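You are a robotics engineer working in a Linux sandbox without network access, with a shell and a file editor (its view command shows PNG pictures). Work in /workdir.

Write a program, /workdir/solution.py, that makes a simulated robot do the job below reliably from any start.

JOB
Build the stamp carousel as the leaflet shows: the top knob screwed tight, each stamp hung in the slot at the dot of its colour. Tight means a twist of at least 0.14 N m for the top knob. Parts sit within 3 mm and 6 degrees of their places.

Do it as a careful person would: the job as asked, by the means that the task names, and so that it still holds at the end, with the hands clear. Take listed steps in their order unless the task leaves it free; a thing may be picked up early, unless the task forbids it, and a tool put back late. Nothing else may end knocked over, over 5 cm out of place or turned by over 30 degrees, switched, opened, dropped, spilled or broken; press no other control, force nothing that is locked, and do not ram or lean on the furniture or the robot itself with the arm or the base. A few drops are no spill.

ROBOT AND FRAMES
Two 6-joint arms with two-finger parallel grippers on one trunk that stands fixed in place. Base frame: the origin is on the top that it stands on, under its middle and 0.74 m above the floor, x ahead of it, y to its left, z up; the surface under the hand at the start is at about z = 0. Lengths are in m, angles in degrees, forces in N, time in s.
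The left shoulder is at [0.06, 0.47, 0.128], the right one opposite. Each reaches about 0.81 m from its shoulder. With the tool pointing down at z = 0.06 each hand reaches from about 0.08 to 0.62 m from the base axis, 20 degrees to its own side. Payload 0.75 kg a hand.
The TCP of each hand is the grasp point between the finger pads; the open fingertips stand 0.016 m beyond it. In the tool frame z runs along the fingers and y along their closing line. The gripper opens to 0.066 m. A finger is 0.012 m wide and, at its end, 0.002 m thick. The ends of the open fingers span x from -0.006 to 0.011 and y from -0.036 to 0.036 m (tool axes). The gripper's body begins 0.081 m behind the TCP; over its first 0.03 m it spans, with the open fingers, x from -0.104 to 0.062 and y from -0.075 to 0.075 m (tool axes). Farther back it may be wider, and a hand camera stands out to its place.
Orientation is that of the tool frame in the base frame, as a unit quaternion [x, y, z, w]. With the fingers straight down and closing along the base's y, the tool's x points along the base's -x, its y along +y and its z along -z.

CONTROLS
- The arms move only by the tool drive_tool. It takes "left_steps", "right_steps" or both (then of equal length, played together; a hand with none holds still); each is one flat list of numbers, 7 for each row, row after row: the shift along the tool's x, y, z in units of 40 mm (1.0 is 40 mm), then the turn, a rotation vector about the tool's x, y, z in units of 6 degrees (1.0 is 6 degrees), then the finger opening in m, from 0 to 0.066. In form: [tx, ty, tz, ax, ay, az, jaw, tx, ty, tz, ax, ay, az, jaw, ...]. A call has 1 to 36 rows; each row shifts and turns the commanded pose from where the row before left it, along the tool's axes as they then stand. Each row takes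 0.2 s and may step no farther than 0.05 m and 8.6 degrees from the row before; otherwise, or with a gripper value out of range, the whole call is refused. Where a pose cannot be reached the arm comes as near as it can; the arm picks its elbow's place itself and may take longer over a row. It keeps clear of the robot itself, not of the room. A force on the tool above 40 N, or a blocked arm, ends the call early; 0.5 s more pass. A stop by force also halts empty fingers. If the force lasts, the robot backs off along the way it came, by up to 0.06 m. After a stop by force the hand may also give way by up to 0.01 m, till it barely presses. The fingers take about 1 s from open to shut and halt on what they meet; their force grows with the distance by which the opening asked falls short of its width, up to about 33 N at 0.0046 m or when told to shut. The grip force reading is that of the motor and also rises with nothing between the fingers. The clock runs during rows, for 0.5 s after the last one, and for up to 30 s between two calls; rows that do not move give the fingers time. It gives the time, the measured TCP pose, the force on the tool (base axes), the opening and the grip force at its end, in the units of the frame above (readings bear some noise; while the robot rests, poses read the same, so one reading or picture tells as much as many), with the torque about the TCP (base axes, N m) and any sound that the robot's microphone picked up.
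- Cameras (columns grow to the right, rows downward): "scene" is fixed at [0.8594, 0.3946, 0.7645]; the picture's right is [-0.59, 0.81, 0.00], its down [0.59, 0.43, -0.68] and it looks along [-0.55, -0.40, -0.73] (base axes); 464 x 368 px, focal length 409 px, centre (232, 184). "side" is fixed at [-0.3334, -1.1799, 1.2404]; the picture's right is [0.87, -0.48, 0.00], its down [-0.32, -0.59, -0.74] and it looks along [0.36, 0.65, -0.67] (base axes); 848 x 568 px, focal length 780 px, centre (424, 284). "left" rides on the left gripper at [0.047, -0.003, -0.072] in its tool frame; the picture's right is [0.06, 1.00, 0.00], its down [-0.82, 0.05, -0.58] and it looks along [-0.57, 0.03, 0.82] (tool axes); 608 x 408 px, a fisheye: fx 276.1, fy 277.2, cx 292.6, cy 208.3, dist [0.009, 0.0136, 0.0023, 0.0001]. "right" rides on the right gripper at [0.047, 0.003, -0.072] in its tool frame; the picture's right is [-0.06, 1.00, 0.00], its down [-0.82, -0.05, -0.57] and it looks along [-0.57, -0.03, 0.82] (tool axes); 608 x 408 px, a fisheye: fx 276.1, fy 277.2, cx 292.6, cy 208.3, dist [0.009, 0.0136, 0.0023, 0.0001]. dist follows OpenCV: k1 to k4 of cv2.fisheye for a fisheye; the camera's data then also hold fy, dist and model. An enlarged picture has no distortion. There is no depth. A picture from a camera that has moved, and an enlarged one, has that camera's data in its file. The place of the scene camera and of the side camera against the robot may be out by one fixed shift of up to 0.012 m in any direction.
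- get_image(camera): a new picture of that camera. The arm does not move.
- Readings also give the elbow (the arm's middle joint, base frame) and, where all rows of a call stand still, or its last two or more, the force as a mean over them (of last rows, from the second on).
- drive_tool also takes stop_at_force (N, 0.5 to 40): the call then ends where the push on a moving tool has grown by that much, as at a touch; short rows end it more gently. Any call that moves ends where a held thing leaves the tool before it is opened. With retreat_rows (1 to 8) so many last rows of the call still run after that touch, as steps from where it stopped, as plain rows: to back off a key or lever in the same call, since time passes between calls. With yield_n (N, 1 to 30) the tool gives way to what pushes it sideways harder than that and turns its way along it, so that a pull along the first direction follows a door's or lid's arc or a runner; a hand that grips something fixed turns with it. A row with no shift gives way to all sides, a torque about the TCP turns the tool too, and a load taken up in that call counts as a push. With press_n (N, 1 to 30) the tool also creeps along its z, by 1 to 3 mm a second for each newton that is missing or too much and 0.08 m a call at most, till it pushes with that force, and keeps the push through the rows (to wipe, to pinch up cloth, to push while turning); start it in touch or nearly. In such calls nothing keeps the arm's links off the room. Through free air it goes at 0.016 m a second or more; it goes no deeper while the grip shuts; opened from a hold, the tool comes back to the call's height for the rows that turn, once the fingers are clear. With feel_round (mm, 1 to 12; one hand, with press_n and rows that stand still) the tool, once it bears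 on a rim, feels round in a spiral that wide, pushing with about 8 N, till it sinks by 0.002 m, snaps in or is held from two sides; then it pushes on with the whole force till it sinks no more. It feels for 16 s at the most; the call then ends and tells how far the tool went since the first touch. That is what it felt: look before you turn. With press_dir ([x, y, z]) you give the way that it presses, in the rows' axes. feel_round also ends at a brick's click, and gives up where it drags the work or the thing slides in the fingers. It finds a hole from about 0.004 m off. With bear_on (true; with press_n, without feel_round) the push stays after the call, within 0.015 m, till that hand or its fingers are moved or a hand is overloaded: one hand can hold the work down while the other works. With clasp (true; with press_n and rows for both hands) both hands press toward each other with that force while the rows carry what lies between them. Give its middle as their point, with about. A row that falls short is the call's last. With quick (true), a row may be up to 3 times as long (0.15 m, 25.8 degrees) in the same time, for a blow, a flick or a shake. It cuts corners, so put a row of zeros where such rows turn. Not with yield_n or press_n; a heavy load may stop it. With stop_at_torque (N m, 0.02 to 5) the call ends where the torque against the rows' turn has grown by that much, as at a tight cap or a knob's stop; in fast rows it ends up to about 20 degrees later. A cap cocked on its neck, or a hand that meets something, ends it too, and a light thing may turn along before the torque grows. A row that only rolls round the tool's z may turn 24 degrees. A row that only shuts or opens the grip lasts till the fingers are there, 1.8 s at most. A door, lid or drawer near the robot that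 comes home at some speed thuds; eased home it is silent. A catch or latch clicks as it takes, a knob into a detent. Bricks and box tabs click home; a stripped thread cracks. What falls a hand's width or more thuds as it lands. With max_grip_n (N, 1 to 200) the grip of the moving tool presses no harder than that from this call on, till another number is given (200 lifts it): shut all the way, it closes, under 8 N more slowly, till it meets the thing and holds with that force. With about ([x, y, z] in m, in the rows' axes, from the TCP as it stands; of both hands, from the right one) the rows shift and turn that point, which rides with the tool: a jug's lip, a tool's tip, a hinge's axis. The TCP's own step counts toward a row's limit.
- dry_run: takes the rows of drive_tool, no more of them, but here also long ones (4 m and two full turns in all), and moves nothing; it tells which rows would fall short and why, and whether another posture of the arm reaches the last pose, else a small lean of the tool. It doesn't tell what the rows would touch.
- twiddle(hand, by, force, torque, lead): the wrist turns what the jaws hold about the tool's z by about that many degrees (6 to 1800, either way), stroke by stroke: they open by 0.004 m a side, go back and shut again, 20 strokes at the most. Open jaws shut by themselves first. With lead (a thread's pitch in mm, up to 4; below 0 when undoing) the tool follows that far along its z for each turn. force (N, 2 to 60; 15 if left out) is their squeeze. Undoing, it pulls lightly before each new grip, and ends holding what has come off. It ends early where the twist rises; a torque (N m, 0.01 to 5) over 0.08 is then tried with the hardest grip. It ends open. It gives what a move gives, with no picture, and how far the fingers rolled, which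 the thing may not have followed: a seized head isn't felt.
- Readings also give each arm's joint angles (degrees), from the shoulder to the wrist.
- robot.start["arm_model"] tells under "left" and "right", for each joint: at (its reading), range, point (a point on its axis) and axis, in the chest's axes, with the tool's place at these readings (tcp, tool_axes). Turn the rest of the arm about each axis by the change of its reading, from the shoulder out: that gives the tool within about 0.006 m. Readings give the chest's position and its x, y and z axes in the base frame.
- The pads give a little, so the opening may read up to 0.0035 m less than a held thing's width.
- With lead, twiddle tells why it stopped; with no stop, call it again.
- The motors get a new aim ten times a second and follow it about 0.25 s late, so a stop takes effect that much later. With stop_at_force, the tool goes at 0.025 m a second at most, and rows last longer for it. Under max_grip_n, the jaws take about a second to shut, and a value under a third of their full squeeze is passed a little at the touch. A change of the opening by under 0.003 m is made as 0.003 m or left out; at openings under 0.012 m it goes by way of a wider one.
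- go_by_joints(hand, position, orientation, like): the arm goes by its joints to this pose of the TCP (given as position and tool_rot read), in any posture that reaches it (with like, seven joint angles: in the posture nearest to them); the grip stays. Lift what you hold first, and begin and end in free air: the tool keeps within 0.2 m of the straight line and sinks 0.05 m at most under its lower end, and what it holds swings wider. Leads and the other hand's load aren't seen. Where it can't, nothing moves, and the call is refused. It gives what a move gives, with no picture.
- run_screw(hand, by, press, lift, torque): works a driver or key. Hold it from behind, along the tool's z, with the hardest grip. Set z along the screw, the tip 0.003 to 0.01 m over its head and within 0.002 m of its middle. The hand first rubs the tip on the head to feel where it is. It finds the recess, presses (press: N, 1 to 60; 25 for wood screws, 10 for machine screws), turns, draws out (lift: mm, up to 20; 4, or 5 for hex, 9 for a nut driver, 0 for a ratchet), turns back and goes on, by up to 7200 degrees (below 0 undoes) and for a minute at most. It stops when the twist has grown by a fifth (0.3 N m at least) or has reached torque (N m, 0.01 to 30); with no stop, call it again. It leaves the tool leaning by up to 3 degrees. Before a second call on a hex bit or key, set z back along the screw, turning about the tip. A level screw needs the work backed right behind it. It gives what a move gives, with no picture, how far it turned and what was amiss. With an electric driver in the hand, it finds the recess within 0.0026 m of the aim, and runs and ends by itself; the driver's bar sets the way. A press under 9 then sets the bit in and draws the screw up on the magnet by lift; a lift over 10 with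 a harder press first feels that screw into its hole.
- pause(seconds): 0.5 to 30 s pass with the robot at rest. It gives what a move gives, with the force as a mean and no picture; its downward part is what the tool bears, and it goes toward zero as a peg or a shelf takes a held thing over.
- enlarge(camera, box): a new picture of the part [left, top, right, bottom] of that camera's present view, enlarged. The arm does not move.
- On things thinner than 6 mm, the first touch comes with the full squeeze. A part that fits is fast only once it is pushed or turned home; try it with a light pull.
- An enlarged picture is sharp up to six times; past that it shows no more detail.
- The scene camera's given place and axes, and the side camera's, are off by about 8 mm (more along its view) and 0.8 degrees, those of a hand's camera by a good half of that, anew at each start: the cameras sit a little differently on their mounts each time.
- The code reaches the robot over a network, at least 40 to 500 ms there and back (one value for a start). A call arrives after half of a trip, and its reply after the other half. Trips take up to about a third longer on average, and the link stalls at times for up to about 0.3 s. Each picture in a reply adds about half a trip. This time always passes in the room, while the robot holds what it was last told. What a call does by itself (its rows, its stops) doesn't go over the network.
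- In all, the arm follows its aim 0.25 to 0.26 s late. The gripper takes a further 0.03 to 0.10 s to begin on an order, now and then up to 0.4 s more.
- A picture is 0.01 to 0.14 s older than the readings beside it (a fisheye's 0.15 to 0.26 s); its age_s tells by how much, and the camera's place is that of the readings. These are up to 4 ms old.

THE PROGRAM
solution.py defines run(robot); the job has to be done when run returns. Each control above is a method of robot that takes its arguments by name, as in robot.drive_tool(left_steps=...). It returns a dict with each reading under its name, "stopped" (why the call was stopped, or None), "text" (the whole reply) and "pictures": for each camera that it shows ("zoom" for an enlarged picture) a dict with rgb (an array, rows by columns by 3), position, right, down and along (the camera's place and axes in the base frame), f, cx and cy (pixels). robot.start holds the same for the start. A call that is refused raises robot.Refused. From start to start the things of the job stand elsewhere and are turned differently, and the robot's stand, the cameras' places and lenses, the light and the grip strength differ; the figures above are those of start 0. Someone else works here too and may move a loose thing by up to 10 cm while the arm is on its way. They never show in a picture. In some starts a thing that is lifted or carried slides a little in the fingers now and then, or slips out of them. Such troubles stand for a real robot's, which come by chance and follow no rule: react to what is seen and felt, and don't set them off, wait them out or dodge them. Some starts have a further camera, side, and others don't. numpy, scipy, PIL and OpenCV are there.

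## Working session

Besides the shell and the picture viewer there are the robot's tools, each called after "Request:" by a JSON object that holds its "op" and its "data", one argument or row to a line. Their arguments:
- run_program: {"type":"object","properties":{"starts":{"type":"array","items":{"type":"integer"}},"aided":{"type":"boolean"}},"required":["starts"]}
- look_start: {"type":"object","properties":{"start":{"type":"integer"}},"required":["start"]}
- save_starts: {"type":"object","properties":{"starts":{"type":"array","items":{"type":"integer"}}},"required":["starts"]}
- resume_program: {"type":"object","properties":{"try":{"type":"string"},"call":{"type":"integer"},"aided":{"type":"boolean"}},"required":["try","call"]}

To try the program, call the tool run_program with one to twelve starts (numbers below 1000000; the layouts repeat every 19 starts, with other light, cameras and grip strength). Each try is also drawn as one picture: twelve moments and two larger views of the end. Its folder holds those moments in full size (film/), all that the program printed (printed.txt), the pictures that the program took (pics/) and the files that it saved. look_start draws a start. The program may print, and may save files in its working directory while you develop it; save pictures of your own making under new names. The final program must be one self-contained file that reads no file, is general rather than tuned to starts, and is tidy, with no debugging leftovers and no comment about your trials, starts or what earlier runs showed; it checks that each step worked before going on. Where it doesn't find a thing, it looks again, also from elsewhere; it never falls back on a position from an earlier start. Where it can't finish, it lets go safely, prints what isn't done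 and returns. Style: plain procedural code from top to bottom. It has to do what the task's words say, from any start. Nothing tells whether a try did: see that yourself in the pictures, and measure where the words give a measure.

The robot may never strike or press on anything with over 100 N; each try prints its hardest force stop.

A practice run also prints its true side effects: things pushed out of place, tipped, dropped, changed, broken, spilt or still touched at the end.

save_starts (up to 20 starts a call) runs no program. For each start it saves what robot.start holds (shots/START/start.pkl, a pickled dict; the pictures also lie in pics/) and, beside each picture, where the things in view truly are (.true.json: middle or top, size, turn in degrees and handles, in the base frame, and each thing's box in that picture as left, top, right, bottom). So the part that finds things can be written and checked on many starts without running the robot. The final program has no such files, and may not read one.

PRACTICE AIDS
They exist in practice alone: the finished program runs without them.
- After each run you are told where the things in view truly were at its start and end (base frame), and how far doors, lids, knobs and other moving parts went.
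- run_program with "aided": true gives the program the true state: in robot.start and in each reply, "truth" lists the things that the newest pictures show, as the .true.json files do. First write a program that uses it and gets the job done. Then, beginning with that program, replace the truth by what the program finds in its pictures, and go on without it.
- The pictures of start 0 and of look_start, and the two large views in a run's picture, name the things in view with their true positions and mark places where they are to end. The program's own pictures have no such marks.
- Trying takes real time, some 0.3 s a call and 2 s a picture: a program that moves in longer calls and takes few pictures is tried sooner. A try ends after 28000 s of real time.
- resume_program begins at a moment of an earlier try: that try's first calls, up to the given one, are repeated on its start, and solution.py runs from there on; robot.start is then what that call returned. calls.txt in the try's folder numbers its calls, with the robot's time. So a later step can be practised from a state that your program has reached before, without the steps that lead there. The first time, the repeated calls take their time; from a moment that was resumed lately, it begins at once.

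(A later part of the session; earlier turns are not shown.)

```bash
cd /workdir && sed -n 620,1180p solution.py
```

```text
        if name in PAINTS and share > 0:
            pixels = project(view, apply(frame, patch(name)))
            seen = sample(view['clear'], pixels) > 0.9
            match = np.percentile(paint_match(name, tints(view, pixels[seen])), 60) if seen.any() else 0.5
            support *= 0.2 + 0.8 * match
        total, weights = total + support * share, weights + share
    return total / max(weights, 0.4)


def recognised(name, frame, views, shape=None):
    """Whether the views show the thing in this pose. With very clear edges, shade or gloss may falsify its paint."""
    return quality(name, frame, views, shape) > 0.32 or quality(None, frame, views, shape or name) > 0.68


def evidence(name, frame, views):
    """How much edge this pose explains. Unlike quality, it favours the pose that accounts for more detail."""
    total = 0.0
    for view in views:
        _, pixels, normals, _ = shown_edges(view, name, frame)
        total += ((sample(view['grain'], pixels) * doubled(normals)).sum(1) - 0.2).sum()
    return total


def calibrate_mount(hand, views):
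    """Finds where the camera sits on the hand from where it shows the fingers."""
    arm = ARMS[hand]
    views = [dict(view, camera=arm['given_mount']) for view in views]
    starts = [pose(np.array([x, y, z]) * MM) for x in (-6, 0, 6) for y in (-5, 0, 5) for z in (-8, 0, 8)]
    fits = [fit('fingers', start, views, 5, 0.3, (4, 3, 2, 1, 0.5)) for start in starts]
    fingers = max(fits, key=lambda frame: sum(edge_support(view, 'fingers', frame)[0] for view in views))
    arm['mount'] = inverse(fit('fingers', fingers, views, 5, 0.3, (0.5, 0.5))) @ arm['given_mount']


# ---------------------------------------------------------------- finding things

CELL, LAYER = 0.002, 0.006
TABLE_AREA = np.array([(0.04, -0.62), (0.72, 0.62)])
SEARCH_ORDER = ('leaflet', *BOARDS, 'foot', 'plate', 'dish', 'knob', 'collar', 'blue', 'green', 'purple', 'red',
                'yellow', 'orange', 'white', 'bearing', 'brown', 'column')


def plan_of(views, area):
    """A map of the area that is filled in, layer by layer, from the views."""
    x, y = (np.arange(low, high, CELL) for low, high in np.transpose(area))
    return dict(views=views, cells=np.dstack(np.meshgrid(x, y)), layers={}, paints={})


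def layer_of(plan, index):
    """Edge directions and tints at one height. Only what is at this height agrees between the views."""
    if index not in plan['layers']:
        rows, columns = plan['cells'].shape[:2]
        sparse = cv2.resize(plan['cells'], (columns // 4, rows // 4), interpolation=cv2.INTER_LINEAR)
        points = np.dstack([sparse, np.full(sparse.shape[:2], index * LAYER)])
        total, weights = np.zeros((rows, columns, 8), np.float32), 0.02
        for view in plan['views']:
            sight = view['camera'][:3, 3] - points
            steepness = (unit(sight)[..., 2] ** 2 * 0.3 / np.linalg.norm(sight, axis=2)) ** 2
            spots = cv2.resize(np.dstack([project(view, points), steepness]).astype(np.float32), (columns, rows))
            weight = (sample(view['clear'], spots[..., :2]) * spots[..., 2])[..., None]
            total[..., :2] += weight * grain(sample(view['lab'], spots[..., :2]), 0.7, 1.2)
            total[..., 2:] += weight * tints(view, spots[..., :2])
            weights = weights + weight
        plan['layers'][index] = cv2.GaussianBlur(total / weights, (0, 0), 0.8).astype(np.float16)
    return plan['layers'][index]


def stances(name):
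    """The ways in which a thing can rest, as poses over the origin."""
    def spun(frame, step, end, start=0):
        return [turn(EZ * angle * DEG) @ frame for angle in np.arange(start, end, step)]

    if name == 'leaflet':
        return spun(pose(), 2, 31, -30)
    if name in BOARDS:
        return spun(pose(), 3, 46, -45)
    if name == 'foot':
        return [pose()]
    rest = pose(EZ * BOARD_TOP / 2)
    if name == 'plate':
        return spun(pose(EZ * SEATS[name]) if name in FITTED else rest, 5, 45)
    radius, height = SECTIONS[kind(name)].max(0)
    result = [rest]
    if name in ('knob', 'dish'):
        result.append(rest @ pose(EZ * height) @ turn(EX * np.pi))
    if name not in ('bearing', 'dish'):
        slope = 4 * DEG if name in STAMPS else 0
        lying = pose(EZ * (radius + 2 * MM)) @ turn(EY * (np.pi / 2 + slope)) @ pose(-EZ * height / 2)
        result += spun(lying, 12, 180 if name in ('column', 'collar') else 360)
    return result


def gathered(image, points, values):
    """For each cell, the sum over the points around it of the image times the point's value."""
    cells = np.round(points[:, :2] / CELL).astype(int)
    half = np.abs(cells).max()
    kernel = np.zeros((2 * half + 1, 2 * half + 1), np.float32)
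    np.add.at(kernel, (cells[:, 1] + half, cells[:, 0] + half), values)
    return cv2.filter2D(image.astype(np.float32), -1, kernel, borderType=cv2.BORDER_CONSTANT)


def likeness(plan, name, stance):
    """For each cell, how well the map matches the thing resting there."""
    points, tangents = outline(name, apply(inverse(stance), np.array([0.01, 0.0, 1.0])), CELL / 2)
    points, tangents = apply(stance, points), tangents @ stance[:3, :3].T
    flat = np.abs(tangents[:, 2]) < 0.5
    points, values = points[flat], doubled(unit(np.cross(tangents[flat], EZ))) / flat.sum()
    layers = np.round(points[:, 2] / LAYER).astype(int)
    score = sum(gathered(layer_of(plan, index)[..., c], points[layers == index], values[layers == index, c])
                for index in np.unique(layers) for c in (0, 1))
    if name in PAINTS:
        points = apply(stance, patch(name))
        index = round(points[:, 2].mean() / LAYER)
        if (name, index) not in plan['paints']:
            plan['paints'] = {(name, index): paint_match(name, layer_of(plan, index)[..., 2:])}
        score *= 0.2 + 0.8 * gathered(plan['paints'][name, index], points, 1 / len(points))
    return score


def free_cells(plan, name):
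    """The cells in which a thing may be: a loose one is within reach, and not where another thing is."""
    points = np.dstack([plan['cells'], np.full(plan['cells'].shape[:2], 0.014)]).reshape(-1, 3)
    free = np.ones(len(points), bool)
    if name in STACK + STAMPS and name not in FITTED:
        free = np.min([np.linalg.norm((points - shoulder(hand))[:, :2], axis=1) for hand in SIDE], axis=0) < 0.64
        free &= robot_distances(points) > -0.01
        free[free] = distances(points[free], all_but(name, *BOARDS)) > 2 * MM
    return free.reshape(plan['cells'].shape[:2])


def candidates(plan, name, count):
    """The most likely poses of a thing: so many standing, and as many lying if it can lie."""
    result, free = [], free_cells(plan, name)
    for lying in (False, True):
        ways = [stance for stance in stances(name) if is_lying(stance) == lying]
        if ways:
            scores = np.array([likeness(plan, name, stance) for stance in ways])
            best = scores.max(0) * free
            for _ in range(count):
                row, column = np.unravel_index(best.argmax(), best.shape)
                result.append(pose((*plan['cells'][row, column], 0)) @ ways[scores[:, row, column].argmax()])
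                cv2.circle(best, (int(column), int(row)), 10, -1, -1)
    return result


def best_views(views, name, frame):
    """The few views that show most of the thing, and from nearest."""
    merits = [shown_edges(view, name, frame)[3] / np.linalg.norm(view['camera'][:3, 3] - frame[:3, 3]) ** 3
              for view in views]
    return [views[i] for i in np.argsort(merits)[::-1][:5] if merits[i] > 0.25 * max(merits)]


def off_board(point):
    """How far a point lies outside the nearest board's border, seen from above; negative on a board."""
    gaps = [outside(*(np.abs(apply(inverse(WORLD[name]), point)[:2]) - BOARDS[name]))
            for name in BOARDS if name in WORLD]
    return min(gaps, default=1.0)


def resting(name, frame, support):
    """The nearest pose in which a thing rests on a level support."""
    radius, height = SECTIONS[kind(name)].max(0)
    centre, axis = middle(name, frame), frame[:3, 2]
    if not is_lying(frame):
        rise, level_axis = height / 2, EZ * np.sign(axis[2])
    elif name in STAMPS:
        rise, level_axis = 0.0135, unit(unit(axis * [1, 1, 0]) - 0.07 * EZ)
    else:
        rise, level_axis = radius, unit(axis * [1, 1, 0])
    return pose((*centre[:2], support + rise)) @ turn(np.cross(axis, level_axis)) @ pose(rotation=frame[:3, :3]) \
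        @ pose(-EZ * height / 2)


def settled(name, frame):
    """The pose made level if it leans too little to be propped on a board's edge, and kept out of what bears it."""
    radius, height = SECTIONS[kind(name)].max(0)
    centre = middle(name, frame)
    if not is_lying(frame) and centre[2] < 0.06 and np.linalg.norm(frame[:2, 2]) < 0.6 * BOARD_TOP / (2 * radius):
        frame = resting(name, frame, centre[2] - height / 2)
    downhill = unit(frame[2, 2] * frame[:3, 2] - EZ)
    lowest = [apply(frame, EZ * z) + r * downhill for r, z in SECTIONS[kind(name)]]
    return pose(EZ * max(0, *(BOARD_TOP * (off_board(point) < -4 * MM) - point[2] for point in lowest))) @ frame


def variants(name, frame):
    """Poses to start a fit from, each with the spreads of its place and its tilt: level ones, then propped ones."""
    radius, height = SECTIONS[kind(name)].max(0)
    centre = pose(middle(name, frame))
    if centre[2, 3] > 0.06:
        return [(frame, (4, 4, 4), (4, 4, 4))]
    gap = off_board(centre[:3, 3])
    frames = [frame] + [flipped(name, frame)] * (name in ('dish', 'knob') and not is_lying(frame))
    result = [(resting(name, resting(name, f, 0), BOARD_TOP * (gap < 5 * MM)), (20, 20, 1.5), (0.7, 0.7, 10))
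              for f in frames]
    if -6 * MM < gap < 4 * MM + max(radius, is_lying(frame) * height / 2):
        if name in ('bearing', 'dish', 'knob') and not is_lying(frame):
            frames += [centre @ turn(lean) @ inverse(centre) @ resting(name, f, BOARD_TOP / 2)
                       for f in frames for lean in ring(20 * DEG, 0, 5)[0]]
        result += [(f, (20, 20, 4), (10, 10, 10)) for f in frames]
    return result


def bore_darkness(frame, views, length=0.0):
    """How much darker the mouth of a bore looks than the face around it, at whichever end each view sees."""
    total, weights = 0.0, 0.02
    for view in views:
        eye = apply(inverse(frame), view['camera'][:3, 3])
        end = length * (eye[2] > length / 2)
        points = np.vstack([ring(radius, end, 8)[0] for radius in (1.5 * MM, 6.7 * MM)])
        shades = tints(view, project(view, apply(frame, points)))[:, :3]
        weight = unit(eye - EZ * end)[2] ** 2
        total, weights = total + weight * (np.median(shades[8:]) - np.median(shades[:8])), weights + weight
    return total / weights


def streaks(frame, views):
    """How much more the picture is streaked along the column within its outline than beside it."""
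    total, axis = 0.0, apply(frame, line(EZ * 0.006, EZ * 0.054, 0.004)[0])
    for view in views:
        across = unit(np.cross(frame[:3, 2], view['camera'][:3, 3] - frame[:3, 3]))
        points = axis[:, None] + np.outer(np.arange(-18, 19, 2) * MM, across)
        pixels = project(view, points)
        normals = unit(project(view, points + 1e-4 * frame[:3, 2]) - pixels)[..., ::-1] * [1, -1]
        strength = (sample(view['grain'], pixels) * doubled(normals)).sum(-1).mean(0)
        total += strength[4:-4].mean() - np.r_[strength[:3], strength[-3:]].mean()
    return total / max(len(views), 1)


def refine_column(guess, views):
    """The mirroring column has a faint outline and false edges, so its streaks and its dark bore count too."""
    def merit(frame):
        darkness = np.clip(bore_darkness(frame, views, 0.06), 0, 0.8)
        return quality('column', frame, views) + (0.5 * streaks(frame, views) + 0.1 * darkness - 0.1 if is_lying(frame)
                                                  else 0.5 * darkness - 0.15)

    centre, side = pose(middle('column', guess)), np.cross(EZ, guess[:3, 2])
    frames = [fit('column', start, views, shift, tilt, reaches) for start, shift, tilt in variants('column', guess)
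              for reaches in (WIDE, NARROW)]
    if is_lying(guess) and max(quality('column', frame, views) for frame in frames) > 0.18:
        for aside, angle in product(np.arange(-12, 13, 3) * MM, np.array([-7, 0, 7]) * DEG):
            moved = pose(side * aside) @ centre @ turn(EZ * angle) @ inverse(centre) @ guess
            start, shift, tilt = variants('column', moved)[0]
            frames.append(fit('column', start, views, shift, tilt, (3, *NARROW)))
    frame = max(frames, key=lambda frame: merit(frame) - 0.1 * (0.05 < abs(frame[2, 2]) < 0.995))
    return merit(frame), settled('column', frame)


def refine(name, guess, views):
    """The quality and the pose of the best fit of a resting thing that is near the guess."""
    if name == 'column':
        return refine_column(guess, views)
    if name not in STACK + STAMPS:
        frames = [fit(name, guess, views, (20, 20, 0.5), (0.2, 0.2, 5), reaches) for reaches in (WIDE, NARROW)]
        return max(((quality(name, frame, views), frame) for frame in frames), key=lambda pair: pair[0])
    fits = [(fit(name, start, views, shift, tilt, reaches), 0.9 if tilt[0] > 1 and is_lying(guess) else 1)
            for start, shift, tilt in variants(name, guess) for reaches in (WIDE, NARROW)]
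    frames = [frame for frame, _ in sorted(fits, key=lambda pair: -pair[1] * evidence(name, pair[0], views))]
    if name == 'knob' and any(frame[2, 2] < -0.5 for frame in frames):
        boss_up = bore_darkness(next(frame for frame in frames if frame[2, 2] < -0.5), views) > 0.25
        frames.sort(key=lambda frame: (frame[2, 2] < 0) != boss_up)
    return quality(name, frames[0], views), settled(name, frames[0])


def find(plan, name):
    """The quality and the pose of the best fit of a thing in the mapped area."""
    fits = [refine(name, guess, best_views(plan['views'], name, guess))
            for guess in candidates(plan, name, 2 if name in PAINTS and name != 'column' else 5)]
    return max(fits, key=lambda pair: pair[0])


def find_all(views, names):
    """Enters these things in WORLD, the most striking first, as far as the views show them."""
    plan = plan_of(views, TABLE_AREA)
    for name in names:
        WORLD.pop(name, None)
    for name in sorted(names, key=SEARCH_ORDER.index):
        merit, frame = find(plan, name)
        if merit > 0.3:
            WORLD[name] = frame


# ---------------------------------------------------------------- calibrating the arms

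ARM_SPREAD = np.r_[np.array([0.5, 0.5, 0.5, 2, 2, 2]) * DEG, np.array([5, 3, 2]) * MM, np.array([0.5, 0.5, 0.2]) * DEG,
                   np.full(3, 0.1) * MM, np.full(3, 0.2) * DEG]
FINGERTIPS = pose((0.004, 0, 0.008))


def sighting(view, name, frame):
    """A thing's pose as one camera sees it, with a matrix that scales an error of it by how surely it is seen."""
    match = match_edges(view, name, frame, 1.5 * MM)
    trust = 0.1 * match['weight'] / (match['blur'] ** 2 + match['gap'] ** 2)
    spread = np.linalg.inv(match['slope'].T @ (match['slope'] * trust[:, None]) + np.eye(6))
    spread += np.diag(np.r_[np.full(3, 0.2 * MM), np.full(3, 0.1 * DEG)] ** 2)
    return dict(view=view, name=name, seen=inverse(view['camera']) @ frame,
                scale=np.linalg.inv(np.linalg.cholesky(spread)))


def adjust(sightings, landmarks):
    """Fits the errors of both arms to the sightings. A sighting that disagrees with the rest counts little.

    landmarks holds a pose and its spread for each name. Returns the sightings that agree."""
    hands, names = list(ARMS), list(landmarks)
    views = {id(s['view']): s['view'] for s in sightings}
    spread = np.concatenate([ARM_SPREAD] * len(hands) + [landmarks[name][1] for name in names])

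    def unpack(x):
        arms, things = np.split(x * spread, [len(ARM_SPREAD) * len(hands)])
        arms = dict(zip(hands, arms.reshape(len(hands), -1)))
        mounts = {hand: nudge(FINGERTIPS, arms[hand][12:]) @ inverse(FINGERTIPS) @ ARMS[hand]['mount']
                  for hand in hands}
        return arms, mounts, {name: nudge(landmarks[name][0], step) for name, step in zip(names, things.reshape(-1, 6))}

    def misses(x):
        arms, mounts, frames = unpack(x)
        cameras = {key: true_tool(view['hand'], view['q'], arms[view['hand']]) @ mounts[view['hand']]
                   for key, view in views.items()}
        return np.array([s['scale'] @ difference(frames[s['name']], cameras[id(s['view'])] @ s['seen'])
                         for s in sightings])

    x = np.zeros(len(spread))
    for k, hand in enumerate(hands):
        x[k * len(ARM_SPREAD):][:12] = ARMS[hand]['errors'] / ARM_SPREAD[:12]
    for tolerance in (100, 30, 10, 5, 3, 3):
        miss = misses(x)
        slope = np.stack([(misses(x + 1e-4 * e) - miss).ravel() / 1e-4 for e in np.eye(len(x))], 1)
        step = np.zeros(len(x))
        for _ in range(10):
            left = ((miss + (slope @ step).reshape(-1, 6)) ** 2).sum(1)
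            trust = np.repeat(1 / (1 + left / tolerance ** 2), 6)
            step = -np.linalg.solve(slope.T @ (slope * trust[:, None]) + np.eye(len(x)),
                                    slope.T @ (trust * miss.ravel()) + x)
        x += step
    agreeing = [s for s, miss in zip(sightings, misses(x)) if np.linalg.norm(miss) < 8]
    arms, mounts, _ = unpack(x)
    for hand in hands:
        ARMS[hand].update(errors=arms[hand][:12], mount=mounts[hand])
    return agreeing


def level(frame, height):
    """The upright pose at this height that is nearest to the frame."""
    return pose((*frame[:2, 3], height)) @ turn(EZ * np.arctan2(frame[1, 0], frame[0, 0]))


def calibrate_roughly(views):
    """Calibrates on the large things, which each picture shows well enough by itself."""
    found = {name: [] for name in ('foot', 'plate', *BOARDS)}
    for view in views:
        plan = plan_of([view], TABLE_AREA)
        for name in found:
            for guess in candidates(plan, name, 2):
                frame = fit(name, guess, [view], 20, (4, 4, 10), (12, 8, 6, 4, 3, 2, 2))
                support, share = edge_support(view, name, frame)
                if support > 0.72 and share > 0.5:
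                    found[name].append((view, frame))
                    break
    sightings, landmarks = [], {}
    for name, seen in found.items():
        if seen:
            places = np.array([frame[:2, 3] for _, frame in seen])
            near = np.linalg.norm(places[:, None] - places, axis=2) < 0.06
            chief = near.sum(1).argmax()
            home = level(seen[chief][1], BOARD_TOP if name == 'plate' else 0)
            height = 3 if name == 'plate' else 0.3
            landmarks[name] = home, np.r_[np.array([50, 50, height]) * MM, np.array([0.1, 0.1, 20]) * DEG]
            for (view, frame), keep in zip(seen, near[chief]):
                if keep:
                    slots = np.round(difference(frame, home)[5] / (45 * DEG)) if name == 'plate' else 0
                    sightings.append(sighting(view, name, frame @ turn(EZ * slots * 45 * DEG)))
    agreeing = adjust(sightings, landmarks) if sightings else []
    for view in views:
        place_camera(view)
    return agreeing, landmarks


def calibrate_finely(views, large):
    """Adds every small thing in WORLD to the sightings of the large ones and calibrates again."""
    sightings, landmarks = large
    for name in STAMPS + ('bearing', 'collar', 'dish', 'knob'):
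        if name in WORLD:
            frame = WORLD[name]
            _, shift, tilt = variants(name, frame)[-1]
            landmarks[name] = frame, np.r_[np.array(shift) * MM, np.array(tilt) * DEG]
            for view in views:
                if np.linalg.norm(view['camera'][:3, 3] - frame[:3, 3]) < 0.55:
                    seen = fit(name, frame, [view], 5, 2, (3, 2, 1.2))
                    support, share = edge_support(view, name, seen)
                    if support > 0.55 and share > 0.9:
                        sightings.append(sighting(view, name, seen))
    adjust(sightings, landmarks)
    for view in views:
        place_camera(view)


# ---------------------------------------------------------------- room to move

WORLD = {}  # The pose of each thing that is known and not in a hand.
LOOSE_THINGS_TOP = 0.09

# Cylinders (radius, bottom, top) in mm that enclose each thing.
HULLS = {name: np.array(parts) * MM for name, parts in {
    'foot': [(60, 0, 13), (40, 0, 16), (15, 0, 18), (4, 0, 167)], 'column': [(11, 0, 60)], 'bearing': [(16, 0, 10)],
    'plate': [(80, 0, 7), (13, 0, 24)], 'collar': [(10, 0, 20)], 'dish': [(27, 0, 16), (8, 0, 20)],
    'knob': [(9, 0, 6), (15, 6, 22)], 'stamp': [(15, 0, 16), (4.5, 0, 64), (12, 44, 64)]}.items()}


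def all_but(*names):
    return [name for name in WORLD if name not in names]


def frame_of(name):
    for hand, arm in ARMS.items():
        if arm['load'] == name:
            return tool_now(hand) @ arm['held']
    return WORLD[name]


def outside(*excesses):
    """Signed distance from a shape that is bounded in several directions at right angles."""
    excesses = np.array(excesses)
    return np.linalg.norm(np.maximum(excesses, 0), axis=0) + np.minimum(excesses.max(0), 0)


def distances(points, names):
    """How far each point is from the nearest of these things."""
    result = np.ones(len(points))
    for name in names:
        x, y, z = apply(inverse(WORLD[name]), points).T
        if name in BOARDS:
            gaps = [outside(np.abs(x) - BOARDS[name][0], np.abs(y) - BOARDS[name][1], z - BOARD_TOP)]
        elif name == 'leaflet':
            before = unit(np.array([LEAFLET_LEAN, -LEAFLET_HEIGHT])) @ [z, x + LEAFLET_DEPTH / 2]
            gaps = [outside(np.max([before, z - LEAFLET_HEIGHT, x - LEAFLET_DEPTH / 2], axis=0),
                            np.abs(y) - LEAFLET_WIDTH / 2) - 6 * MM]
        else:
            gaps = [outside(np.hypot(x, y) - radius, np.maximum(bottom - z, z - top))
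                    for radius, bottom, top in HULLS[kind(name)]]
        result = np.min([result] + gaps, axis=0)
    return result


def hand_spheres(width):
    """Middles (tool frame) and radii of spheres that cover the fingers, the gripper's body and its camera."""
    sections = np.array([(16, -1, 9, 0, 2), (-15, -13, 15, 3, 16), (-35, -18, 17, 6, 25), (-45, -21, 28, 8, 29),
                         (-58, -23, 30, 9, 34), (-80, -25, 20, 9, 40)])
    spheres = []
    for z in (16, 10, 3, -5, -15, -25, -35, -45, -58, -70):
        x_low, x_high, y_in, y_out = (np.interp(-z, -sections[:, 0], column) for column in sections.T[1:])
        spheres += [(x, side * (y + width / 2 / MM), z, 0) for x in np.linspace(x_low, x_high, 3)
                    for y in (y_in, y_out) for side in (1, -1)]
    spheres += [(x, y, z, 10) for x in np.linspace(-94, 52, 9) for y in np.linspace(-65, 65, 8) for z in (-91, -115)
                if z == -91 or abs(y) > 60 or x < -90 or x > 50]
    spheres += [(47, 0, -76, 16), (0, 0, -150, 55), (0, 0, -200, 45)]
    return np.array(spheres) * MM


def load_spheres(name, held):
    points = np.vstack([ring(r, height, max(8, int(r / 0.002)))[0] for radius, bottom, top in HULLS[kind(name)]
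                        for r in np.arange(radius, 0.003, -0.013)
                        for height in np.linspace(bottom, top, 2 + int((top - bottom) / 0.015))])
    return np.column_stack([apply(held, points), np.zeros(len(points))])


def robot_distances(points):
    """Distances from the trunk and the arms' stands."""
    gaps = [np.hypot(points[:, 0], points[:, 1]) - 0.062]
    for hand in SIDE:
        away = np.linalg.norm(points[:, :2] - shoulder(hand)[:2], axis=1)
        gaps += [outside(away - 0.105, points[:, 2] - 0.025), outside(away - 0.075, points[:, 2] - 0.18)]
    return np.min(gaps, axis=0)


def room(hand, q, spheres, names):
    """The least gap between the arm, at these readings, and the table, the robot and the named things."""
    tool = true_tool(hand, q)
    forearm = apply(links(hand, q)[1], np.outer([0.1, 0.17, 0.24], EX))
    points, radii = np.vstack([apply(tool, spheres[:, :3]), forearm]), np.r_[spheres[:, 3], np.full(3, 0.045)]
    near = [name for name in names if name == 'leaflet' or np.linalg.norm(WORLD[name][:2, 3] - tool[:2, 3]) < 0.3]
    return (np.min([distances(points, near), robot_distances(points), points[:, 2]], axis=0) - radii).min()


def carried_spheres(hand):
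    arm = ARMS[hand]
    spheres = hand_spheres(max(arm['jaw'], arm['width']))
    return np.vstack([spheres, load_spheres(arm['load'], arm['held'])]) if arm['load'] else spheres


def raised(hand, tool, height):
    """The tool pose lifted to at least this height, drawn in toward the shoulder if need be."""
    inward = unit((shoulder(hand) - tool[:3, 3]) * [1, 1, 0])
    for drawn in (0, 0.03, 0.06, 0.1, 0.15, -0.05, -0.1) if height > tool[2, 3] else ():
        result = pose(EZ * (height - tool[2, 3]) + drawn * inward) @ tool
        if joints_for(hand, result) is not None:
            return result
    return tool


def route(hand, goal):
    """Joint angles along a way up, over and down to the goal that keeps clear of everything, or None."""
    start, spheres = tool_now(hand), carried_spheres(hand)
    if joints_for(hand, goal) is None:
        return None
    gaps = [room(hand, q, spheres, WORLD) for q in (ARMS[hand]['q'], joints_for(hand, goal))]
    if gaps[1] < 0:
        return None

    def clear(path, margin):
        """Near its ends, a way may be as tight as they are."""
        for q in [a + f * (b - a) for a, b in zip(path, path[1:]) for f in (0.5, 1)]:
            aways = [np.linalg.norm((true_tool(hand, q) - tool)[:3, 3]) for tool in (start, goal)]
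            wanted = [min(gap + 0.7 * away, max(gap, 0) + 4 * abs(margin) * away) - 2 * MM
                      for gap, away in zip(gaps, aways)]
            if room(hand, q, spheres, WORLD) < min(margin, *wanted):
                return False
        return True

    least = max(start[2, 3], goal[2, 3]) - 5 * MM
    if np.linalg.norm(goal[:2, 3] - start[:2, 3]) > 0.06:
        least = max(least, LOOSE_THINGS_TOP + max(tool[2, 3] - apply(tool, spheres[:, :3])[:, 2].min()
                                                  for tool in (start, goal)))
    corners = [(raised(hand, start, height), raised(hand, goal, height)) for height in np.arange(least, 0.37, 0.04)]
    detours = [pair for first, second in corners for aside in map(pose, ring(0.07, 0, 6)[0])
               for pair in ((aside @ first, second), (first, aside @ second))]
    roomy, tight = (0.007, 0.02, 0.007), (min(gaps[0], 0.005) - 2 * MM, 0.01, min(gaps[1], 0.005) - 2 * MM)
    for ways, margins in ((corners, roomy), (corners, tight), (detours, tight)):
        for first, second in ways:
            up = [] if first is start else straight_path(hand, start, first)
            down = [] if second is goal else straight_path(hand, second, goal)
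            if up is not None and down is not None and joints_for(hand, second) is not None:
                over = swing_path(hand, up[-1] if up else ARMS[hand]['q'], joints_for(hand, second))
                if all(map(clear, (up, over, down), margins)):
                    return up + over + down
    return None


def run_path(robot, hand, path, learn):
    if path is None:
        raise Trouble('there is no free way for the %s hand' % hand)
    stopped = follow(robot, hand, path, learn)['stopped']
    if stopped:
        aim_is_lost(hand)
        raise Trouble(stopped)


def travel(robot, hand, goal):
    run_path(robot, hand, route(hand, goal), True)


def slide(robot, hand, goal, stride=0.012, learn=True):
    """Moves slowly along a straight line and returns by how much the tool falls short."""
    run_path(robot, hand, straight_path(hand, tool_now(hand), goal, stride), learn)
    return difference(tool_now(hand), goal)


def settle(robot, hand, goal, tolerance):
    """Slides to the goal, and again until the tool is over it within the tolerance."""
    for _ in range(4):
        short = slide(robot, hand, goal)
        if np.linalg.norm(short[:2]) < tolerance and abs(short[2]) < 1.5 * MM:
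            break
```

```bash
cd /workdir && sed -n 1180,1700p solution.py
```

```text
def set_jaw(robot, hand, opening):
    ARMS[hand]['jaw'] = opening
    send(robot, hand, [ARMS[hand]['aim']] * 3)


def strain(q):
    """A cost for postures near the ends of the joints' ranges or with a stretched arm."""
    return (np.maximum(0, np.r_[45 * DEG - q[2], q[2] - 150 * DEG, abs(q[3]) - 45 * DEG, 30 * DEG - q[4],
                                q[4] - 112 * DEG, abs(q[5]) - 120 * DEG] / (25 * DEG)) ** 2).sum() + 0.05 * abs(q[5])


# ---------------------------------------------------------------- looking round

# Tool x, y (toward the arm's own side), z, yaw and pitch for a look over one half of the table.
LOOKOUTS = ((0.17, 0.09, 0.31, -20, 0), (0.24, 0.17, 0.25, -55, 0), (0.31, 0.22, 0.31, -95, 0),
            (0.34, 0.33, 0.31, -90, 20), (0.36, 0.30, 0.31, -165, 20), (0.24, 0.34, 0.31, 0, 20),
            (0.32, 0.20, 0.31, 70, 15))


def lookout(hand, x, y, z, yaw, pitch):
    return pointing_down((x, y * SIDE[hand], z), yaw * SIDE[hand] * DEG, pitch * DEG)


def parking_pose(hand):
    return lookout(hand, 0.27, 0.43, 0.31, -20, 0)


def park(robot, hand):
    if np.linalg.norm((tool_now(hand) - parking_pose(hand))[:3, 3]) > 0.03:
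        if route(hand, parking_pose(hand)) is None:
            slide(robot, hand, pose(EZ * 0.03) @ tool_now(hand))
        travel(robot, hand, parking_pose(hand))


def raise_hands(robot):
    for hand in SIDE:
        set_up_arm(robot, hand)
        aim = ARMS[hand]['aim']
        inward = unit((shoulder(hand) - aim[:3, 3]) * [1, 1, 0])
        send(robot, hand, [pose(EZ * max(0, 0.3 - aim[2, 3]) + 0.1 * inward) @ aim])
        synchronise(robot, hand)
    for hand in SIDE:
        park(robot, hand)


def look_round(robot, hand, variation=0):
    """Pictures of the hand's half of the table; each variation takes them from other places."""
    park(robot, other_hand(hand))
    ARMS[hand]['jaw'] = OPEN
    views, shift = [], np.array([0.04, -0.04, 0, 25, 5]) * (0, 1, -1)[variation % 3]
    for spot in LOOKOUTS:
        path = route(hand, lookout(hand, *(spot + shift)))
        if path:
            run_path(robot, hand, path, True)
            views.append(look(robot, hand))
    park(robot, hand)
    return views


def survey(robot):
    """Calibrates both arms and finds everything on the table."""
    views = []
    for hand in SIDE:
        own = look_round(robot, hand)
        calibrate_mount(hand, own)
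        for view in own:
            place_camera(view)
        learn_table_colour(hand, own)
        views += own
    large = calibrate_roughly(views)
    find_all(views, ['foot'])
    for hand in SIDE:
        learn_table_colour(hand, views)
    find_all(views, SEARCH_ORDER)
    calibrate_finely(views, large)
    for name in WORLD:
        WORLD[name] = refine(name, WORLD[name], best_views(views, name, WORLD[name]))[1]
    if 'plate' in WORLD:
        read_dots(views)


def review(views, current):
    """Checks each thing against new pictures and looks for those that have gone; current is the part in work."""
    base = base_part()
    if 'foot' in WORLD and locate_carousel(WORLD[base], views) is None:
        guesses = candidates(plan_of(views, TABLE_AREA), base, 4)
        if not any(locate_carousel(guess, best_views(views, base, guess)) is not None for guess in guesses):
            return False
    if 'foot' in WORLD and current != 'foot' and current not in FITTED and (current in STACK or 'plate' in FITTED):
        note_part(current, best_views(views, current, place_of(current)))
    for name in [name for name in STACK + STAMPS if name in WORLD and name not in FITTED and not is_on_carousel(name)]:
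        showing = best_views(views, name, WORLD[name])
        if showing and np.linalg.norm(showing[0]['camera'][:2, 3] - WORLD[name][:2, 3]) < 0.25:
            merit, WORLD[name] = refine(name, WORLD[name], showing)
            if merit < 0.3:
                del WORLD[name]
    missing = [name for name in SEARCH_ORDER if name not in WORLD]
    find_all(views, missing)
    if 'plate' in WORLD and 'plate' not in FITTED and not is_on_carousel('plate') and 'plate' in missing:
        read_dots(views)
    return all(name in WORLD for name in ('foot', current))


def look_again(robot, current, variation):
    """Looks over the table, first with the hand that worked last, until the carousel and the part are found."""
    views = []
    for hand in sorted(SIDE, key=lambda hand: not ARMS[hand]['busy']):
        views += look_round(robot, hand, variation)
        if review(views, current):
            return
    raise Trouble('the %s cannot be found' % ('carousel' if current in WORLD else title(current)))


# ---------------------------------------------------------------- the carousel

SEATS = {'column': 0.02, 'bearing': 0.08, 'plate': 0.09, 'collar': 0.114, 'dish': 0.134, 'knob': 0.155}
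HANG_RADIUS, HEAD_UNDERSIDE = 0.0618, 0.044
FITTED = []  # The parts that are on the carousel.
SLOTS = {}  # For each stamp, the number of its slot, counted from the plate's x.


def slot_place(plate, heading):
    """The pose of a stamp that hangs at this angle from the plate's x."""
    return plate @ turn(EZ * heading) @ pose((HANG_RADIUS, 0, PLATE_THICKNESS - HEAD_UNDERSIDE))


def place_of(name):
    if name in STAMPS:
        return slot_place(WORLD['plate'], SLOTS[name] * 45 * DEG)
    place = pose((*WORLD['foot'][:2, 3], SEATS[name]))
    return place @ pose(rotation=WORLD[name][:3, :3]) if name == 'plate' and name in FITTED else place


def move_carousel(point):
    """Notes that the rod stands at this point, with everything that is on it."""
    WORLD['foot'] = pose((*point[:2], 0))
    for name in FITTED:
        WORLD[name] = place_of(name)


def dot_misses(plate, views):
    """For each stamp and slot, how far the dot's colour is from the stamp's; zero where no view shows the dot."""
    misses = np.zeros((len(STAMPS), 8))
    for slot, dot in enumerate(dot_middles()):
        shown = []
        for view in views:
            pixels = project(view, apply(plate, ring(3.5 * MM, 0, 10)[0] + dot))
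            shown += list(tints(view, pixels)[sample(view['clear'], pixels) > 0.9])
        if len(shown) > 5:
            misses[:, slot] = [np.log(1 + paint_miss(name, np.median(shown, axis=0))) for name in STAMPS]
    return misses


def read_dots(views):
    """Notes which slot is whose. Until all its dots have been seen, the plate counts as not found."""
    misses = dot_misses(WORLD['plate'], best_views(views, 'plate', WORLD['plate']))
    if misses.any(0).all():
        SLOTS.update(zip(STAMPS, linear_sum_assignment(misses)[1]))
    else:
        del WORLD['plate']


def fit_plate(guess, views):
    """The pose of the plate on the rod. It has turned by whole slots only if its dots clearly say so."""
    fits = [fit('plate', guess @ turn(EZ * angle * DEG), views, (8, 8, 2), (1.5, 1.5, 10), WIDE)
            for angle in (0, -11, 11, 22)]
    plate = max(fits, key=lambda frame: evidence('plate', frame, views))
    plate = plate @ turn(EZ * np.round(difference(plate, guess)[5] / (45 * DEG)) * 45 * DEG)
    misses = dot_misses(plate, views)
    costs = [sum(misses[k, (SLOTS[name] + step) % 8] for k, name in enumerate(STAMPS)) + 4 * (step > 0)
             for step in range(8)]
    return plate @ turn(EZ * np.argmin(costs) * 45 * DEG)


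def base_part():
    """The part by which the carousel is best seen from above."""
    return 'plate' if 'plate' in FITTED else 'foot'


def locate_carousel(guess, views):
    """Fits the carousel near the guess and notes where it is. Returns its base part's pose, or None."""
    name = base_part()
    hiding = FITTED[3:] if name == 'plate' else FITTED
    if np.linalg.norm(guess[:3, 3] - WORLD[name][:3, 3]) > 0.01:
        hiding = []
    views = [without(view, hiding + [arm['load'] for arm in ARMS.values() if arm['load']]) for view in views]
    frame = fit_plate(guess, views) if name == 'plate' else fit(name, guess, views, (10, 10, 1.5), 0.5, WIDE)
    supports, shares = np.transpose([edge_support(view, name, frame) for view in views])
    if supports @ shares < 0.45 * max(shares.sum(), 0.1):
        return None
    WORLD[name] = frame
    move_carousel(frame[:3, 3])
    return frame


def check_carousel(robot, hand):
    frame = locate_carousel(WORLD[base_part()], [look(robot, hand)])
    if frame is None:
        raise Trouble('the carousel is not where it was')
    return frame


def seen_on_carousel(name, views):
    """The part's pose if the views show it on the rod or in its slot, else None."""
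    place = place_of(name)
    if name in STAMPS:
        shape, shift = 'head', (4, 4, 0.7)
        guesses = [place @ pose((out * MM, aside * MM, 0)) for out in (-2, 0, 3, 6, 10, 15) for aside in (-1, 1)]
    else:
        shape, shift = name, (1, 1, 4)
        guesses = [pose(EZ * rise) @ place for rise in np.arange(0, ROD_TIP - place[2, 3], 0.005)]
    if name == 'plate':
        guesses = [guess @ turn(EZ * angle * DEG) for guess in guesses[::2] for angle in range(0, 45, 9)]
    frame = max((fit(shape, guess, views, shift, 1.5, NARROW) for guess in guesses),
                key=lambda frame: quality(shape, frame, views))
    if not recognised(name, frame, views, shape):
        return None
    return fit_plate(frame, views) if name == 'plate' else frame


def is_on_carousel(name):
    return name in WORLD and middle(name, WORLD[name])[2] > 0.048 and \
        np.linalg.norm((WORLD[name] - WORLD['foot'])[:2, 3]) < (0.085 if name in STAMPS else 0.006)


def note_part(name, views):
    """Notes where on the carousel the views show the part, and counts it as fitted if that is its place."""
    frame = seen_on_carousel(name, views)
    if frame is None:
        if is_on_carousel(name):
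            del WORLD[name]
        return
    WORLD[name] = frame
    height = EZ * HEAD_UNDERSIDE * (name in STAMPS)
    miss = apply(inverse(place_of(name)) @ frame, height) - height
    home = miss[0] < 1.5 * MM if name in STAMPS else miss[2] < 2.2 * MM
    if home and np.abs(miss).max() < 3.2 * MM and name != 'knob':
        WORLD[name] = level(frame, frame[2, 3])
        FITTED.append(name)
        move_carousel(WORLD['foot'][:3, 3])


# ---------------------------------------------------------------- choosing grips

# Where the pads take each thing: height on its axis, radius there, how far the fingertips reach past, and how wide
# they open for it (mm). A stamp is taken by its head, or by its neck where it lies in a tight corner.
GRIPS = {part: np.array(grip) * MM for part, grip in {
    'foot': (95, 4, 8, 44), 'column': (56, 11, 7, 38), 'bearing': (6, 16, 5, 48), 'plate': (17.5, 13, 7, 42),
    'collar': (12, 10, 7, 36), 'dish': (10, 27, 7, 66), 'knob': (11, 15, 7, 46), 'stamp': (56, 12, 6, 40),
    'neck': (29, 4.5, 4.5, 21)}.items()}
SLIGHT_LEANS = np.array([0, -15, 15, -28, 28, -42, 42]) * DEG
STEEP_LEANS = np.array([-55, 55, -70, 70, -90, 90, -107, 107, -125, 125, -138, 138]) * DEG
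EITHER_WAY_UP = ('column', 'bearing', 'collar')
STAND_OFF, LIFT, SLOT_RUN, SLOT_RISE = 0.06, EZ * 0.025, 0.042, 0.008


def hold(part, lean):
    """The thing's pose in the tool's frame when the fingers come at it leaning by this much from its axis."""
    height, _, depth, _ = GRIPS[part]
    if part != 'neck':
        to_end = height if abs(lean) < 90 * DEG else SECTIONS[part][:, 1].max() - height
        depth = min(depth, (to_end - 0.8 * MM - 5 * MM * abs(np.sin(lean))) / max(abs(np.cos(lean)), 0.5))
    across = 0.0 if part == 'knob' and lean == 0 else 0.0038
    return pose((across, 0, 0.016 - depth)) @ turn(-EY * (np.pi + lean)) @ pose(-EZ * height)


def opening_for(part):
    return GRIPS[part][3]


def best_pose(hand, name, part, frame, held, shifts=(LIFT,), penalty=lambda tool: 0):
    """The cost and the pose of the tool that holds the thing at the frame most easily, in any spin about its axis.

    The tool must also be able to back off, and to take the thing along each of the shifts. A grip that has been
    taken already may do with less room than one that is being planned."""
    spheres, names = hand_spheres(opening_for(part)), all_but(name)
    if ARMS[hand]['load'] == name:
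        spheres[:, 3] -= 1.8 * MM
    options = []
    for spin in np.arange(0, 360, 10) * DEG + np.arctan2(frame[2, 1], frame[2, 0]):
        tool = frame @ turn(EZ * spin) @ inverse(held)
        if abs(tool[2, 1]) < 0.52 and tool[2, 2] < -0.3 and joints_for(hand, tool) is not None:
            stops = [tool @ pose(-EZ * STAND_OFF * f) for f in (0, 0.3, 1)] + [pose(shift) @ tool for shift in shifts]
            qs = [joints_for(hand, stop) for stop in stops]
            if all(q is not None for q in qs):
                options.append((max(strain(q) for q in qs) + 6 * tool[2, 1] ** 2 + penalty(tool), tool, qs))
    best = np.inf, None
    for cost, tool, qs in sorted(options, key=lambda option: option[0]):
        if cost < best[0] and room(hand, qs[0], spheres, names) > 0.3 * MM:
            points = np.vstack([apply(true_tool(hand, q), spheres[:, :3]) for q in qs[:2]])
            gaps = np.minimum(distances(points, all_but(name, *BOARDS)), robot_distances(points))
            gap = (gaps - np.tile(spheres[:, 3], 2)).min()
            cost += max(0, 1 - gap / 0.012) ** 2
            if cost < best[0] and gap > 2 * MM and all(room(hand, q, spheres, names) > 1.5 * MM for q in qs[1:]):
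                best = cost, tool
    return best


def hanging_pose(hand, name, place, held):
    """The cost and the pose of the tool that holds a stamp in a slot on the arm's side, with the camera outside."""
    facing = place[:3, 0] @ unit((shoulder(hand) - WORLD['foot'][:3, 3]) * [1, 1, 0])
    if facing < -0.1:
        return np.inf, None
    tool = place @ turn(EZ * (1.5 * np.pi - np.arctan2(held[1, 1], held[1, 0]))) @ inverse(held)
    outer = pose(place[:3, 0] * SLOT_RUN + EZ * SLOT_RISE) @ tool
    qs = [joints_for(hand, stop) for stop in (tool, outer, tool @ pose(-EZ * STAND_OFF))]
    spheres = hand_spheres(opening_for('stamp'))
    if any(q is None for q in qs) or room(hand, qs[0], spheres, FITTED[:len(STACK)]) < 0:
        return np.inf, None
    gap = room(hand, qs[1], np.vstack([spheres, load_spheres(name, held)]), all_but(name, 'foot', *FITTED))
    cost = max(map(strain, qs)) + 2 * max(0, 1 - gap / 0.022) ** 2 + (1 - facing) ** 2
    return (cost, tool) if gap > 0.008 else (np.inf, None)


def turn_costs(hand, name, held, count):
    """For so many places round the plate, the cost of entering a slot at one of them and turning it to another."""
    costs = np.array([hanging_pose(hand, name, slot_place(WORLD['plate'], 2 * np.pi * k / count), held)[0]
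                      for k in range(count)])
    table = np.full((count, count), np.inf)
    for start in range(count):
        for step in range(-count // 4, count // 4 + 1):
            passed = costs[np.linspace(start, start + step, abs(step) + 1).round().astype(int) % count]
            table[start, (start + step) % count] = (passed[0] + passed.max() + passed[-1] + abs(step) / count) / 3
    return table


def next_turn(hand, name, held, count=72):
    """The cost, the slot and the angle of the next turn of the plate, which is made with the held stamp's neck.

    Turns by other empty slots bring the stamp's own slot to the hand; a turn by its own brings the next one."""
    waiting = [name] + [other for other in STAMPS if other != name and not is_on_carousel(other)]
    table = turn_costs(hand, name, held, count)
    tables = [np.roll(table, -SLOTS[slot] * count // 8, (0, 1)) for slot in waiting]
    further = np.zeros(count)
    for own in (1, 0)[len(waiting) == 1:]:
        options = [tables[own] + np.minimum(further, 4)]
        for _ in range(6):
            further = np.min(options, axis=(0, 2))
            options[1:] = [other + 0.4 + further for other in tables[own + 1:]]
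    first = np.array(options)[:, 0]
    slot, step = np.unravel_index(first.argmin(), first.shape)
    return first.min(), waiting[slot], ((step / count + 0.5) % 1 - 0.5) * 2 * np.pi


def threading_pose(hand, name, held):
    """The cost and the pose of the tool that holds a part in its place on the rod."""
    place = place_of(name)
    return best_pose(hand, name, name, place, held, [EZ * (ROD_TIP + 0.025 - place[2, 3])])


def ways_to_fit(name):
    """The cost of each grip in which the part can be put in its place."""
    ways = {}
    for hand in SIDE:
        for lean in SLIGHT_LEANS[:1 if name == 'knob' else None]:
            held = hold(kind(name), lean)
            if name in STAMPS:
                cost = 0.3 * next_turn(hand, name, held, 32)[0] + abs(lean)
            else:
                cost = threading_pose(hand, name, held)[0]
            if np.isfinite(cost):
                ways[hand, kind(name), lean] = cost, None
    return ways


def free_spots(name):
    """A few roomy spots on the table or a board, well apart, where the thing can be put down."""
    radius = HULLS[kind(name)][:, 0].max()
    spots = np.array([(x, y, 0) for x in np.arange(0.14, 0.52, 0.015) for y in np.arange(-0.5, 0.51, 0.015)])
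    gaps = np.min([distances(spots + EZ * z, all_but(name, *BOARDS)) for z in (0.005, 0.05, 0.1)]
                  + [robot_distances(spots) - 0.03], axis=0) - radius
    borders = np.array([off_board(spot) for spot in spots])
    reaches = np.hypot(spots[:, 0] - shoulder('left')[0], np.abs(spots[:, 1]) - shoulder('left')[1])
    merits = np.minimum(gaps, 0.08) + np.minimum(np.abs(borders), 0.05) - 0.3 * np.abs(reaches - 0.36)
    result = []
    for k in np.argsort(-merits):
        apart = all(np.linalg.norm(spots[k] - spot) > 0.12 for spot in result)
        if apart and gaps[k] > 0.03 and abs(borders[k]) > radius + 0.02:
            result.append(spots[k] + EZ * BOARD_TOP * (borders[k] < 0))
    return result[:10]


def lying_at(name, spot, heading):
    return resting(name, pose(spot) @ turn(EZ * heading) @ turn(EY * np.pi / 2)
                   @ pose(-EZ * SECTIONS[kind(name)][:, 1].max() / 2), spot[2])


def ways_to_hold(name, frame, shifts=(LIFT,)):
    """The cost and tool pose of each grip (hand, part, lean) that works on the thing at the frame."""
    hands = [hand for hand in SIDE if np.linalg.norm(frame[:3, 3] - shoulder(hand)) < 0.72]
    grips = [(hand, kind(name), lean) for hand in hands for lean in (*SLIGHT_LEANS, *STEEP_LEANS)]
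    if name in STAMPS and is_lying(frame):
        grips += [(hand, 'neck', lean * DEG) for hand in hands for lean in (-90, 90, -107, 107)]
    ways = {grip: best_pose(grip[0], name, grip[1], frame, hold(*grip[1:]), shifts) for grip in grips}
    return {grip: way for grip, way in ways.items() if way[1] is not None}


def cheapest(first, second):
    """The cost and the grip of the easiest carry between two sets of ways."""
    return min(((first[grip][0] + second[grip][0] + 0.3 * np.sin(grip[2]) ** 2 + 0.5 * (grip[1] == 'neck'), grip)
                for grip in first if grip in second), default=(np.inf, None))


def next_carry(name):
    """The next carry on the way to the part's place: its grip, the tool's pose for it, and the pose in which the
    part has to be put down for a new grip (None if this grip will do)."""
    onward = [(0.0, None, ways_to_fit(name))]
    if not onward[0][2]:
        raise Trouble('no hand reaches the place of the ' + title(name))
    starts = [WORLD[name]] + ([flipped(name, WORLD[name])] if name in EITHER_WAY_UP else [])
    starts = [(frame, ways_to_hold(name, frame)) for frame in starts]
    for stage in ('upright', 'lying', None):
        cost, frame, ways, grip, rest = min(
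            ((further + carry[0], frame, ways, carry[1], rest) for frame, ways in starts
             for further, rest, there in onward for carry in [cheapest(ways, there)]), key=lambda option: option[0])
        if cost < (2.5 if stage == 'upright' else 3.5 if stage else np.inf):
            WORLD[name] = frame
            return grip, ways[grip][1], rest
        rests = []
        if stage == 'upright':
            spots = free_spots(name)
            rests = [pose(spot) for spot in spots]
        elif stage == 'lying' and name != 'plate':
            near = sorted(spots, key=lambda spot: np.linalg.norm(spot - WORLD[name][:3, 3]))[:4]
            rests = [lying_at(name, spot, heading) for spot in near for heading in np.arange(8) * 45 * DEG]
        for rest in rests:
            ways = ways_to_hold(name, rest)
            onward.append((1.2 + min(further + cheapest(ways, there)[0] for further, _, there in onward), rest, ways))
    raise Trouble('there is no way to take the ' + title(name))


# ---------------------------------------------------------------- taking and setting down

def look_at(robot, hand, name, frame):
    if name in ('foot', 'plate'):
        return look(robot, hand)
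    radius, height = SECTIONS[kind(name)].max(0)
    return look_closely(robot, hand, middle(name, frame), 1.15 * np.hypot(radius, height / 2) + 0.008)


def find_again(robot, hand, name):
    """Looks at a thing from near by and notes where it is."""
    view = look_at(robot, hand, name, WORLD[name])
    if name in STAMPS and is_on_carousel(name):
        frame = fit('head', WORLD[name], [view], (4, 4, 2), 0.3, WIDE)
        found = recognised(name, frame, [view], 'head')
    else:
        merit, frame = refine(name, WORLD[name], [view])
        found = merit > 0.35 or quality(None, frame, [view], name) > 0.68
        if not found:
            merit, frame = find(plan_of([view], middle(name, WORLD[name])[:2] + [[-0.06], [0.06]]), name)
            found = merit > 0.5
    if not found:
        del WORLD[name]
        raise Trouble('the %s is not where it was' % title(name))
    WORLD[name] = frame


def approach(robot, hand, name, tool):
    """Brings the open fingers round a thing, looking at it on the way. Tells whether it lies as it seemed to."""
    travel(robot, hand, tool @ pose(-EZ * STAND_OFF))
    for distance in (0.024, 0.008):
        before = WORLD[name]
        find_again(robot, hand, name)
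        shift, tilt = middle(name, WORLD[name]) - middle(name, before), np.cross(before[:3, 2], WORLD[name][:3, 2])
        centre = pose(middle(name, before))
        moved = nudge(centre, np.r_[shift, tilt]) @ inverse(centre) @ tool
        as_it_seemed = np.linalg.norm(shift) < 0.007 and WORLD[name][:3, 2] @ before[:3, 2] > 0.985
        if not as_it_seemed or joints_for(hand, moved) is None:
            slide(robot, hand, tool @ pose(-EZ * STAND_OFF), 0.025)
            return False
        tool = moved
        slide(robot, hand, tool @ pose(-EZ * distance))
    settle(robot, hand, tool, 1.5 * MM)
    return True


def still_held(hand):
    arm = ARMS[hand]
    return abs(arm['width'] + 2 * MM - 2 * GRIPS[arm['part']][1]) < 4 * MM


def slips(hand):
    """Poses in the tool's frame to which the load may have slid or turned between the pads."""
    arm = ARMS[hand]
    pads = pose(apply(arm['held'], EZ * GRIPS[arm['part']][0]))
    spins = (0, -8, 8, -16, 16, 23) if arm['load'] == 'plate' else (0,)
    tips = (0,) if arm['load'] == 'plate' else (0, -9, 9, -20, 20)
    return [pose(shift) @ pads @ turn(EY * tip * DEG) @ inverse(pads) @ arm['held'] @ turn(EZ * spin * DEG)
            for shift in np.array([(0, 0, 0), (0, 0, 5), (5, 0, 0), (-5, 0, 0)]) * MM for tip in tips for spin in spins]


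def load_view(robot, hand):
    """A picture of the load, placed in the tool's frame."""
    name = ARMS[hand]['load']
    if not still_held(hand):
        raise Trouble('the %s is not in the fingers' % title(name))
    return dict(look_at(robot, hand, name, frame_of(name)), camera=ARMS[hand]['mount'])


def measure_load(robot, hand):
    """Measures how the thing sits in the fingers, and tells whether it could be made out."""
    arm, view = ARMS[hand], load_view(robot, hand)

    def fitted(start):
        frame = fit(arm['load'], start, [view], (2, 0.7, 2), (2, 4, 4), (*NARROW, 0.5))
        return edge_support(view, arm['load'], frame)[0], evidence(arm['load'], frame, [view]), frame

    support, explained, held = fitted(arm['held'])
    if support < 0.75:
        better = [slip for slip in map(fitted, slips(hand)) if slip[0] > support + 0.13 and slip[1] > 1.1 * explained]
        support, explained, held = max(better, key=lambda slip: slip[0] * slip[1], default=(support, explained, held))
    if support > 0.35:
        arm['held'] = held
    return support > 0.35


def check_load(robot, hand):
    if not measure_load(robot, hand):
```

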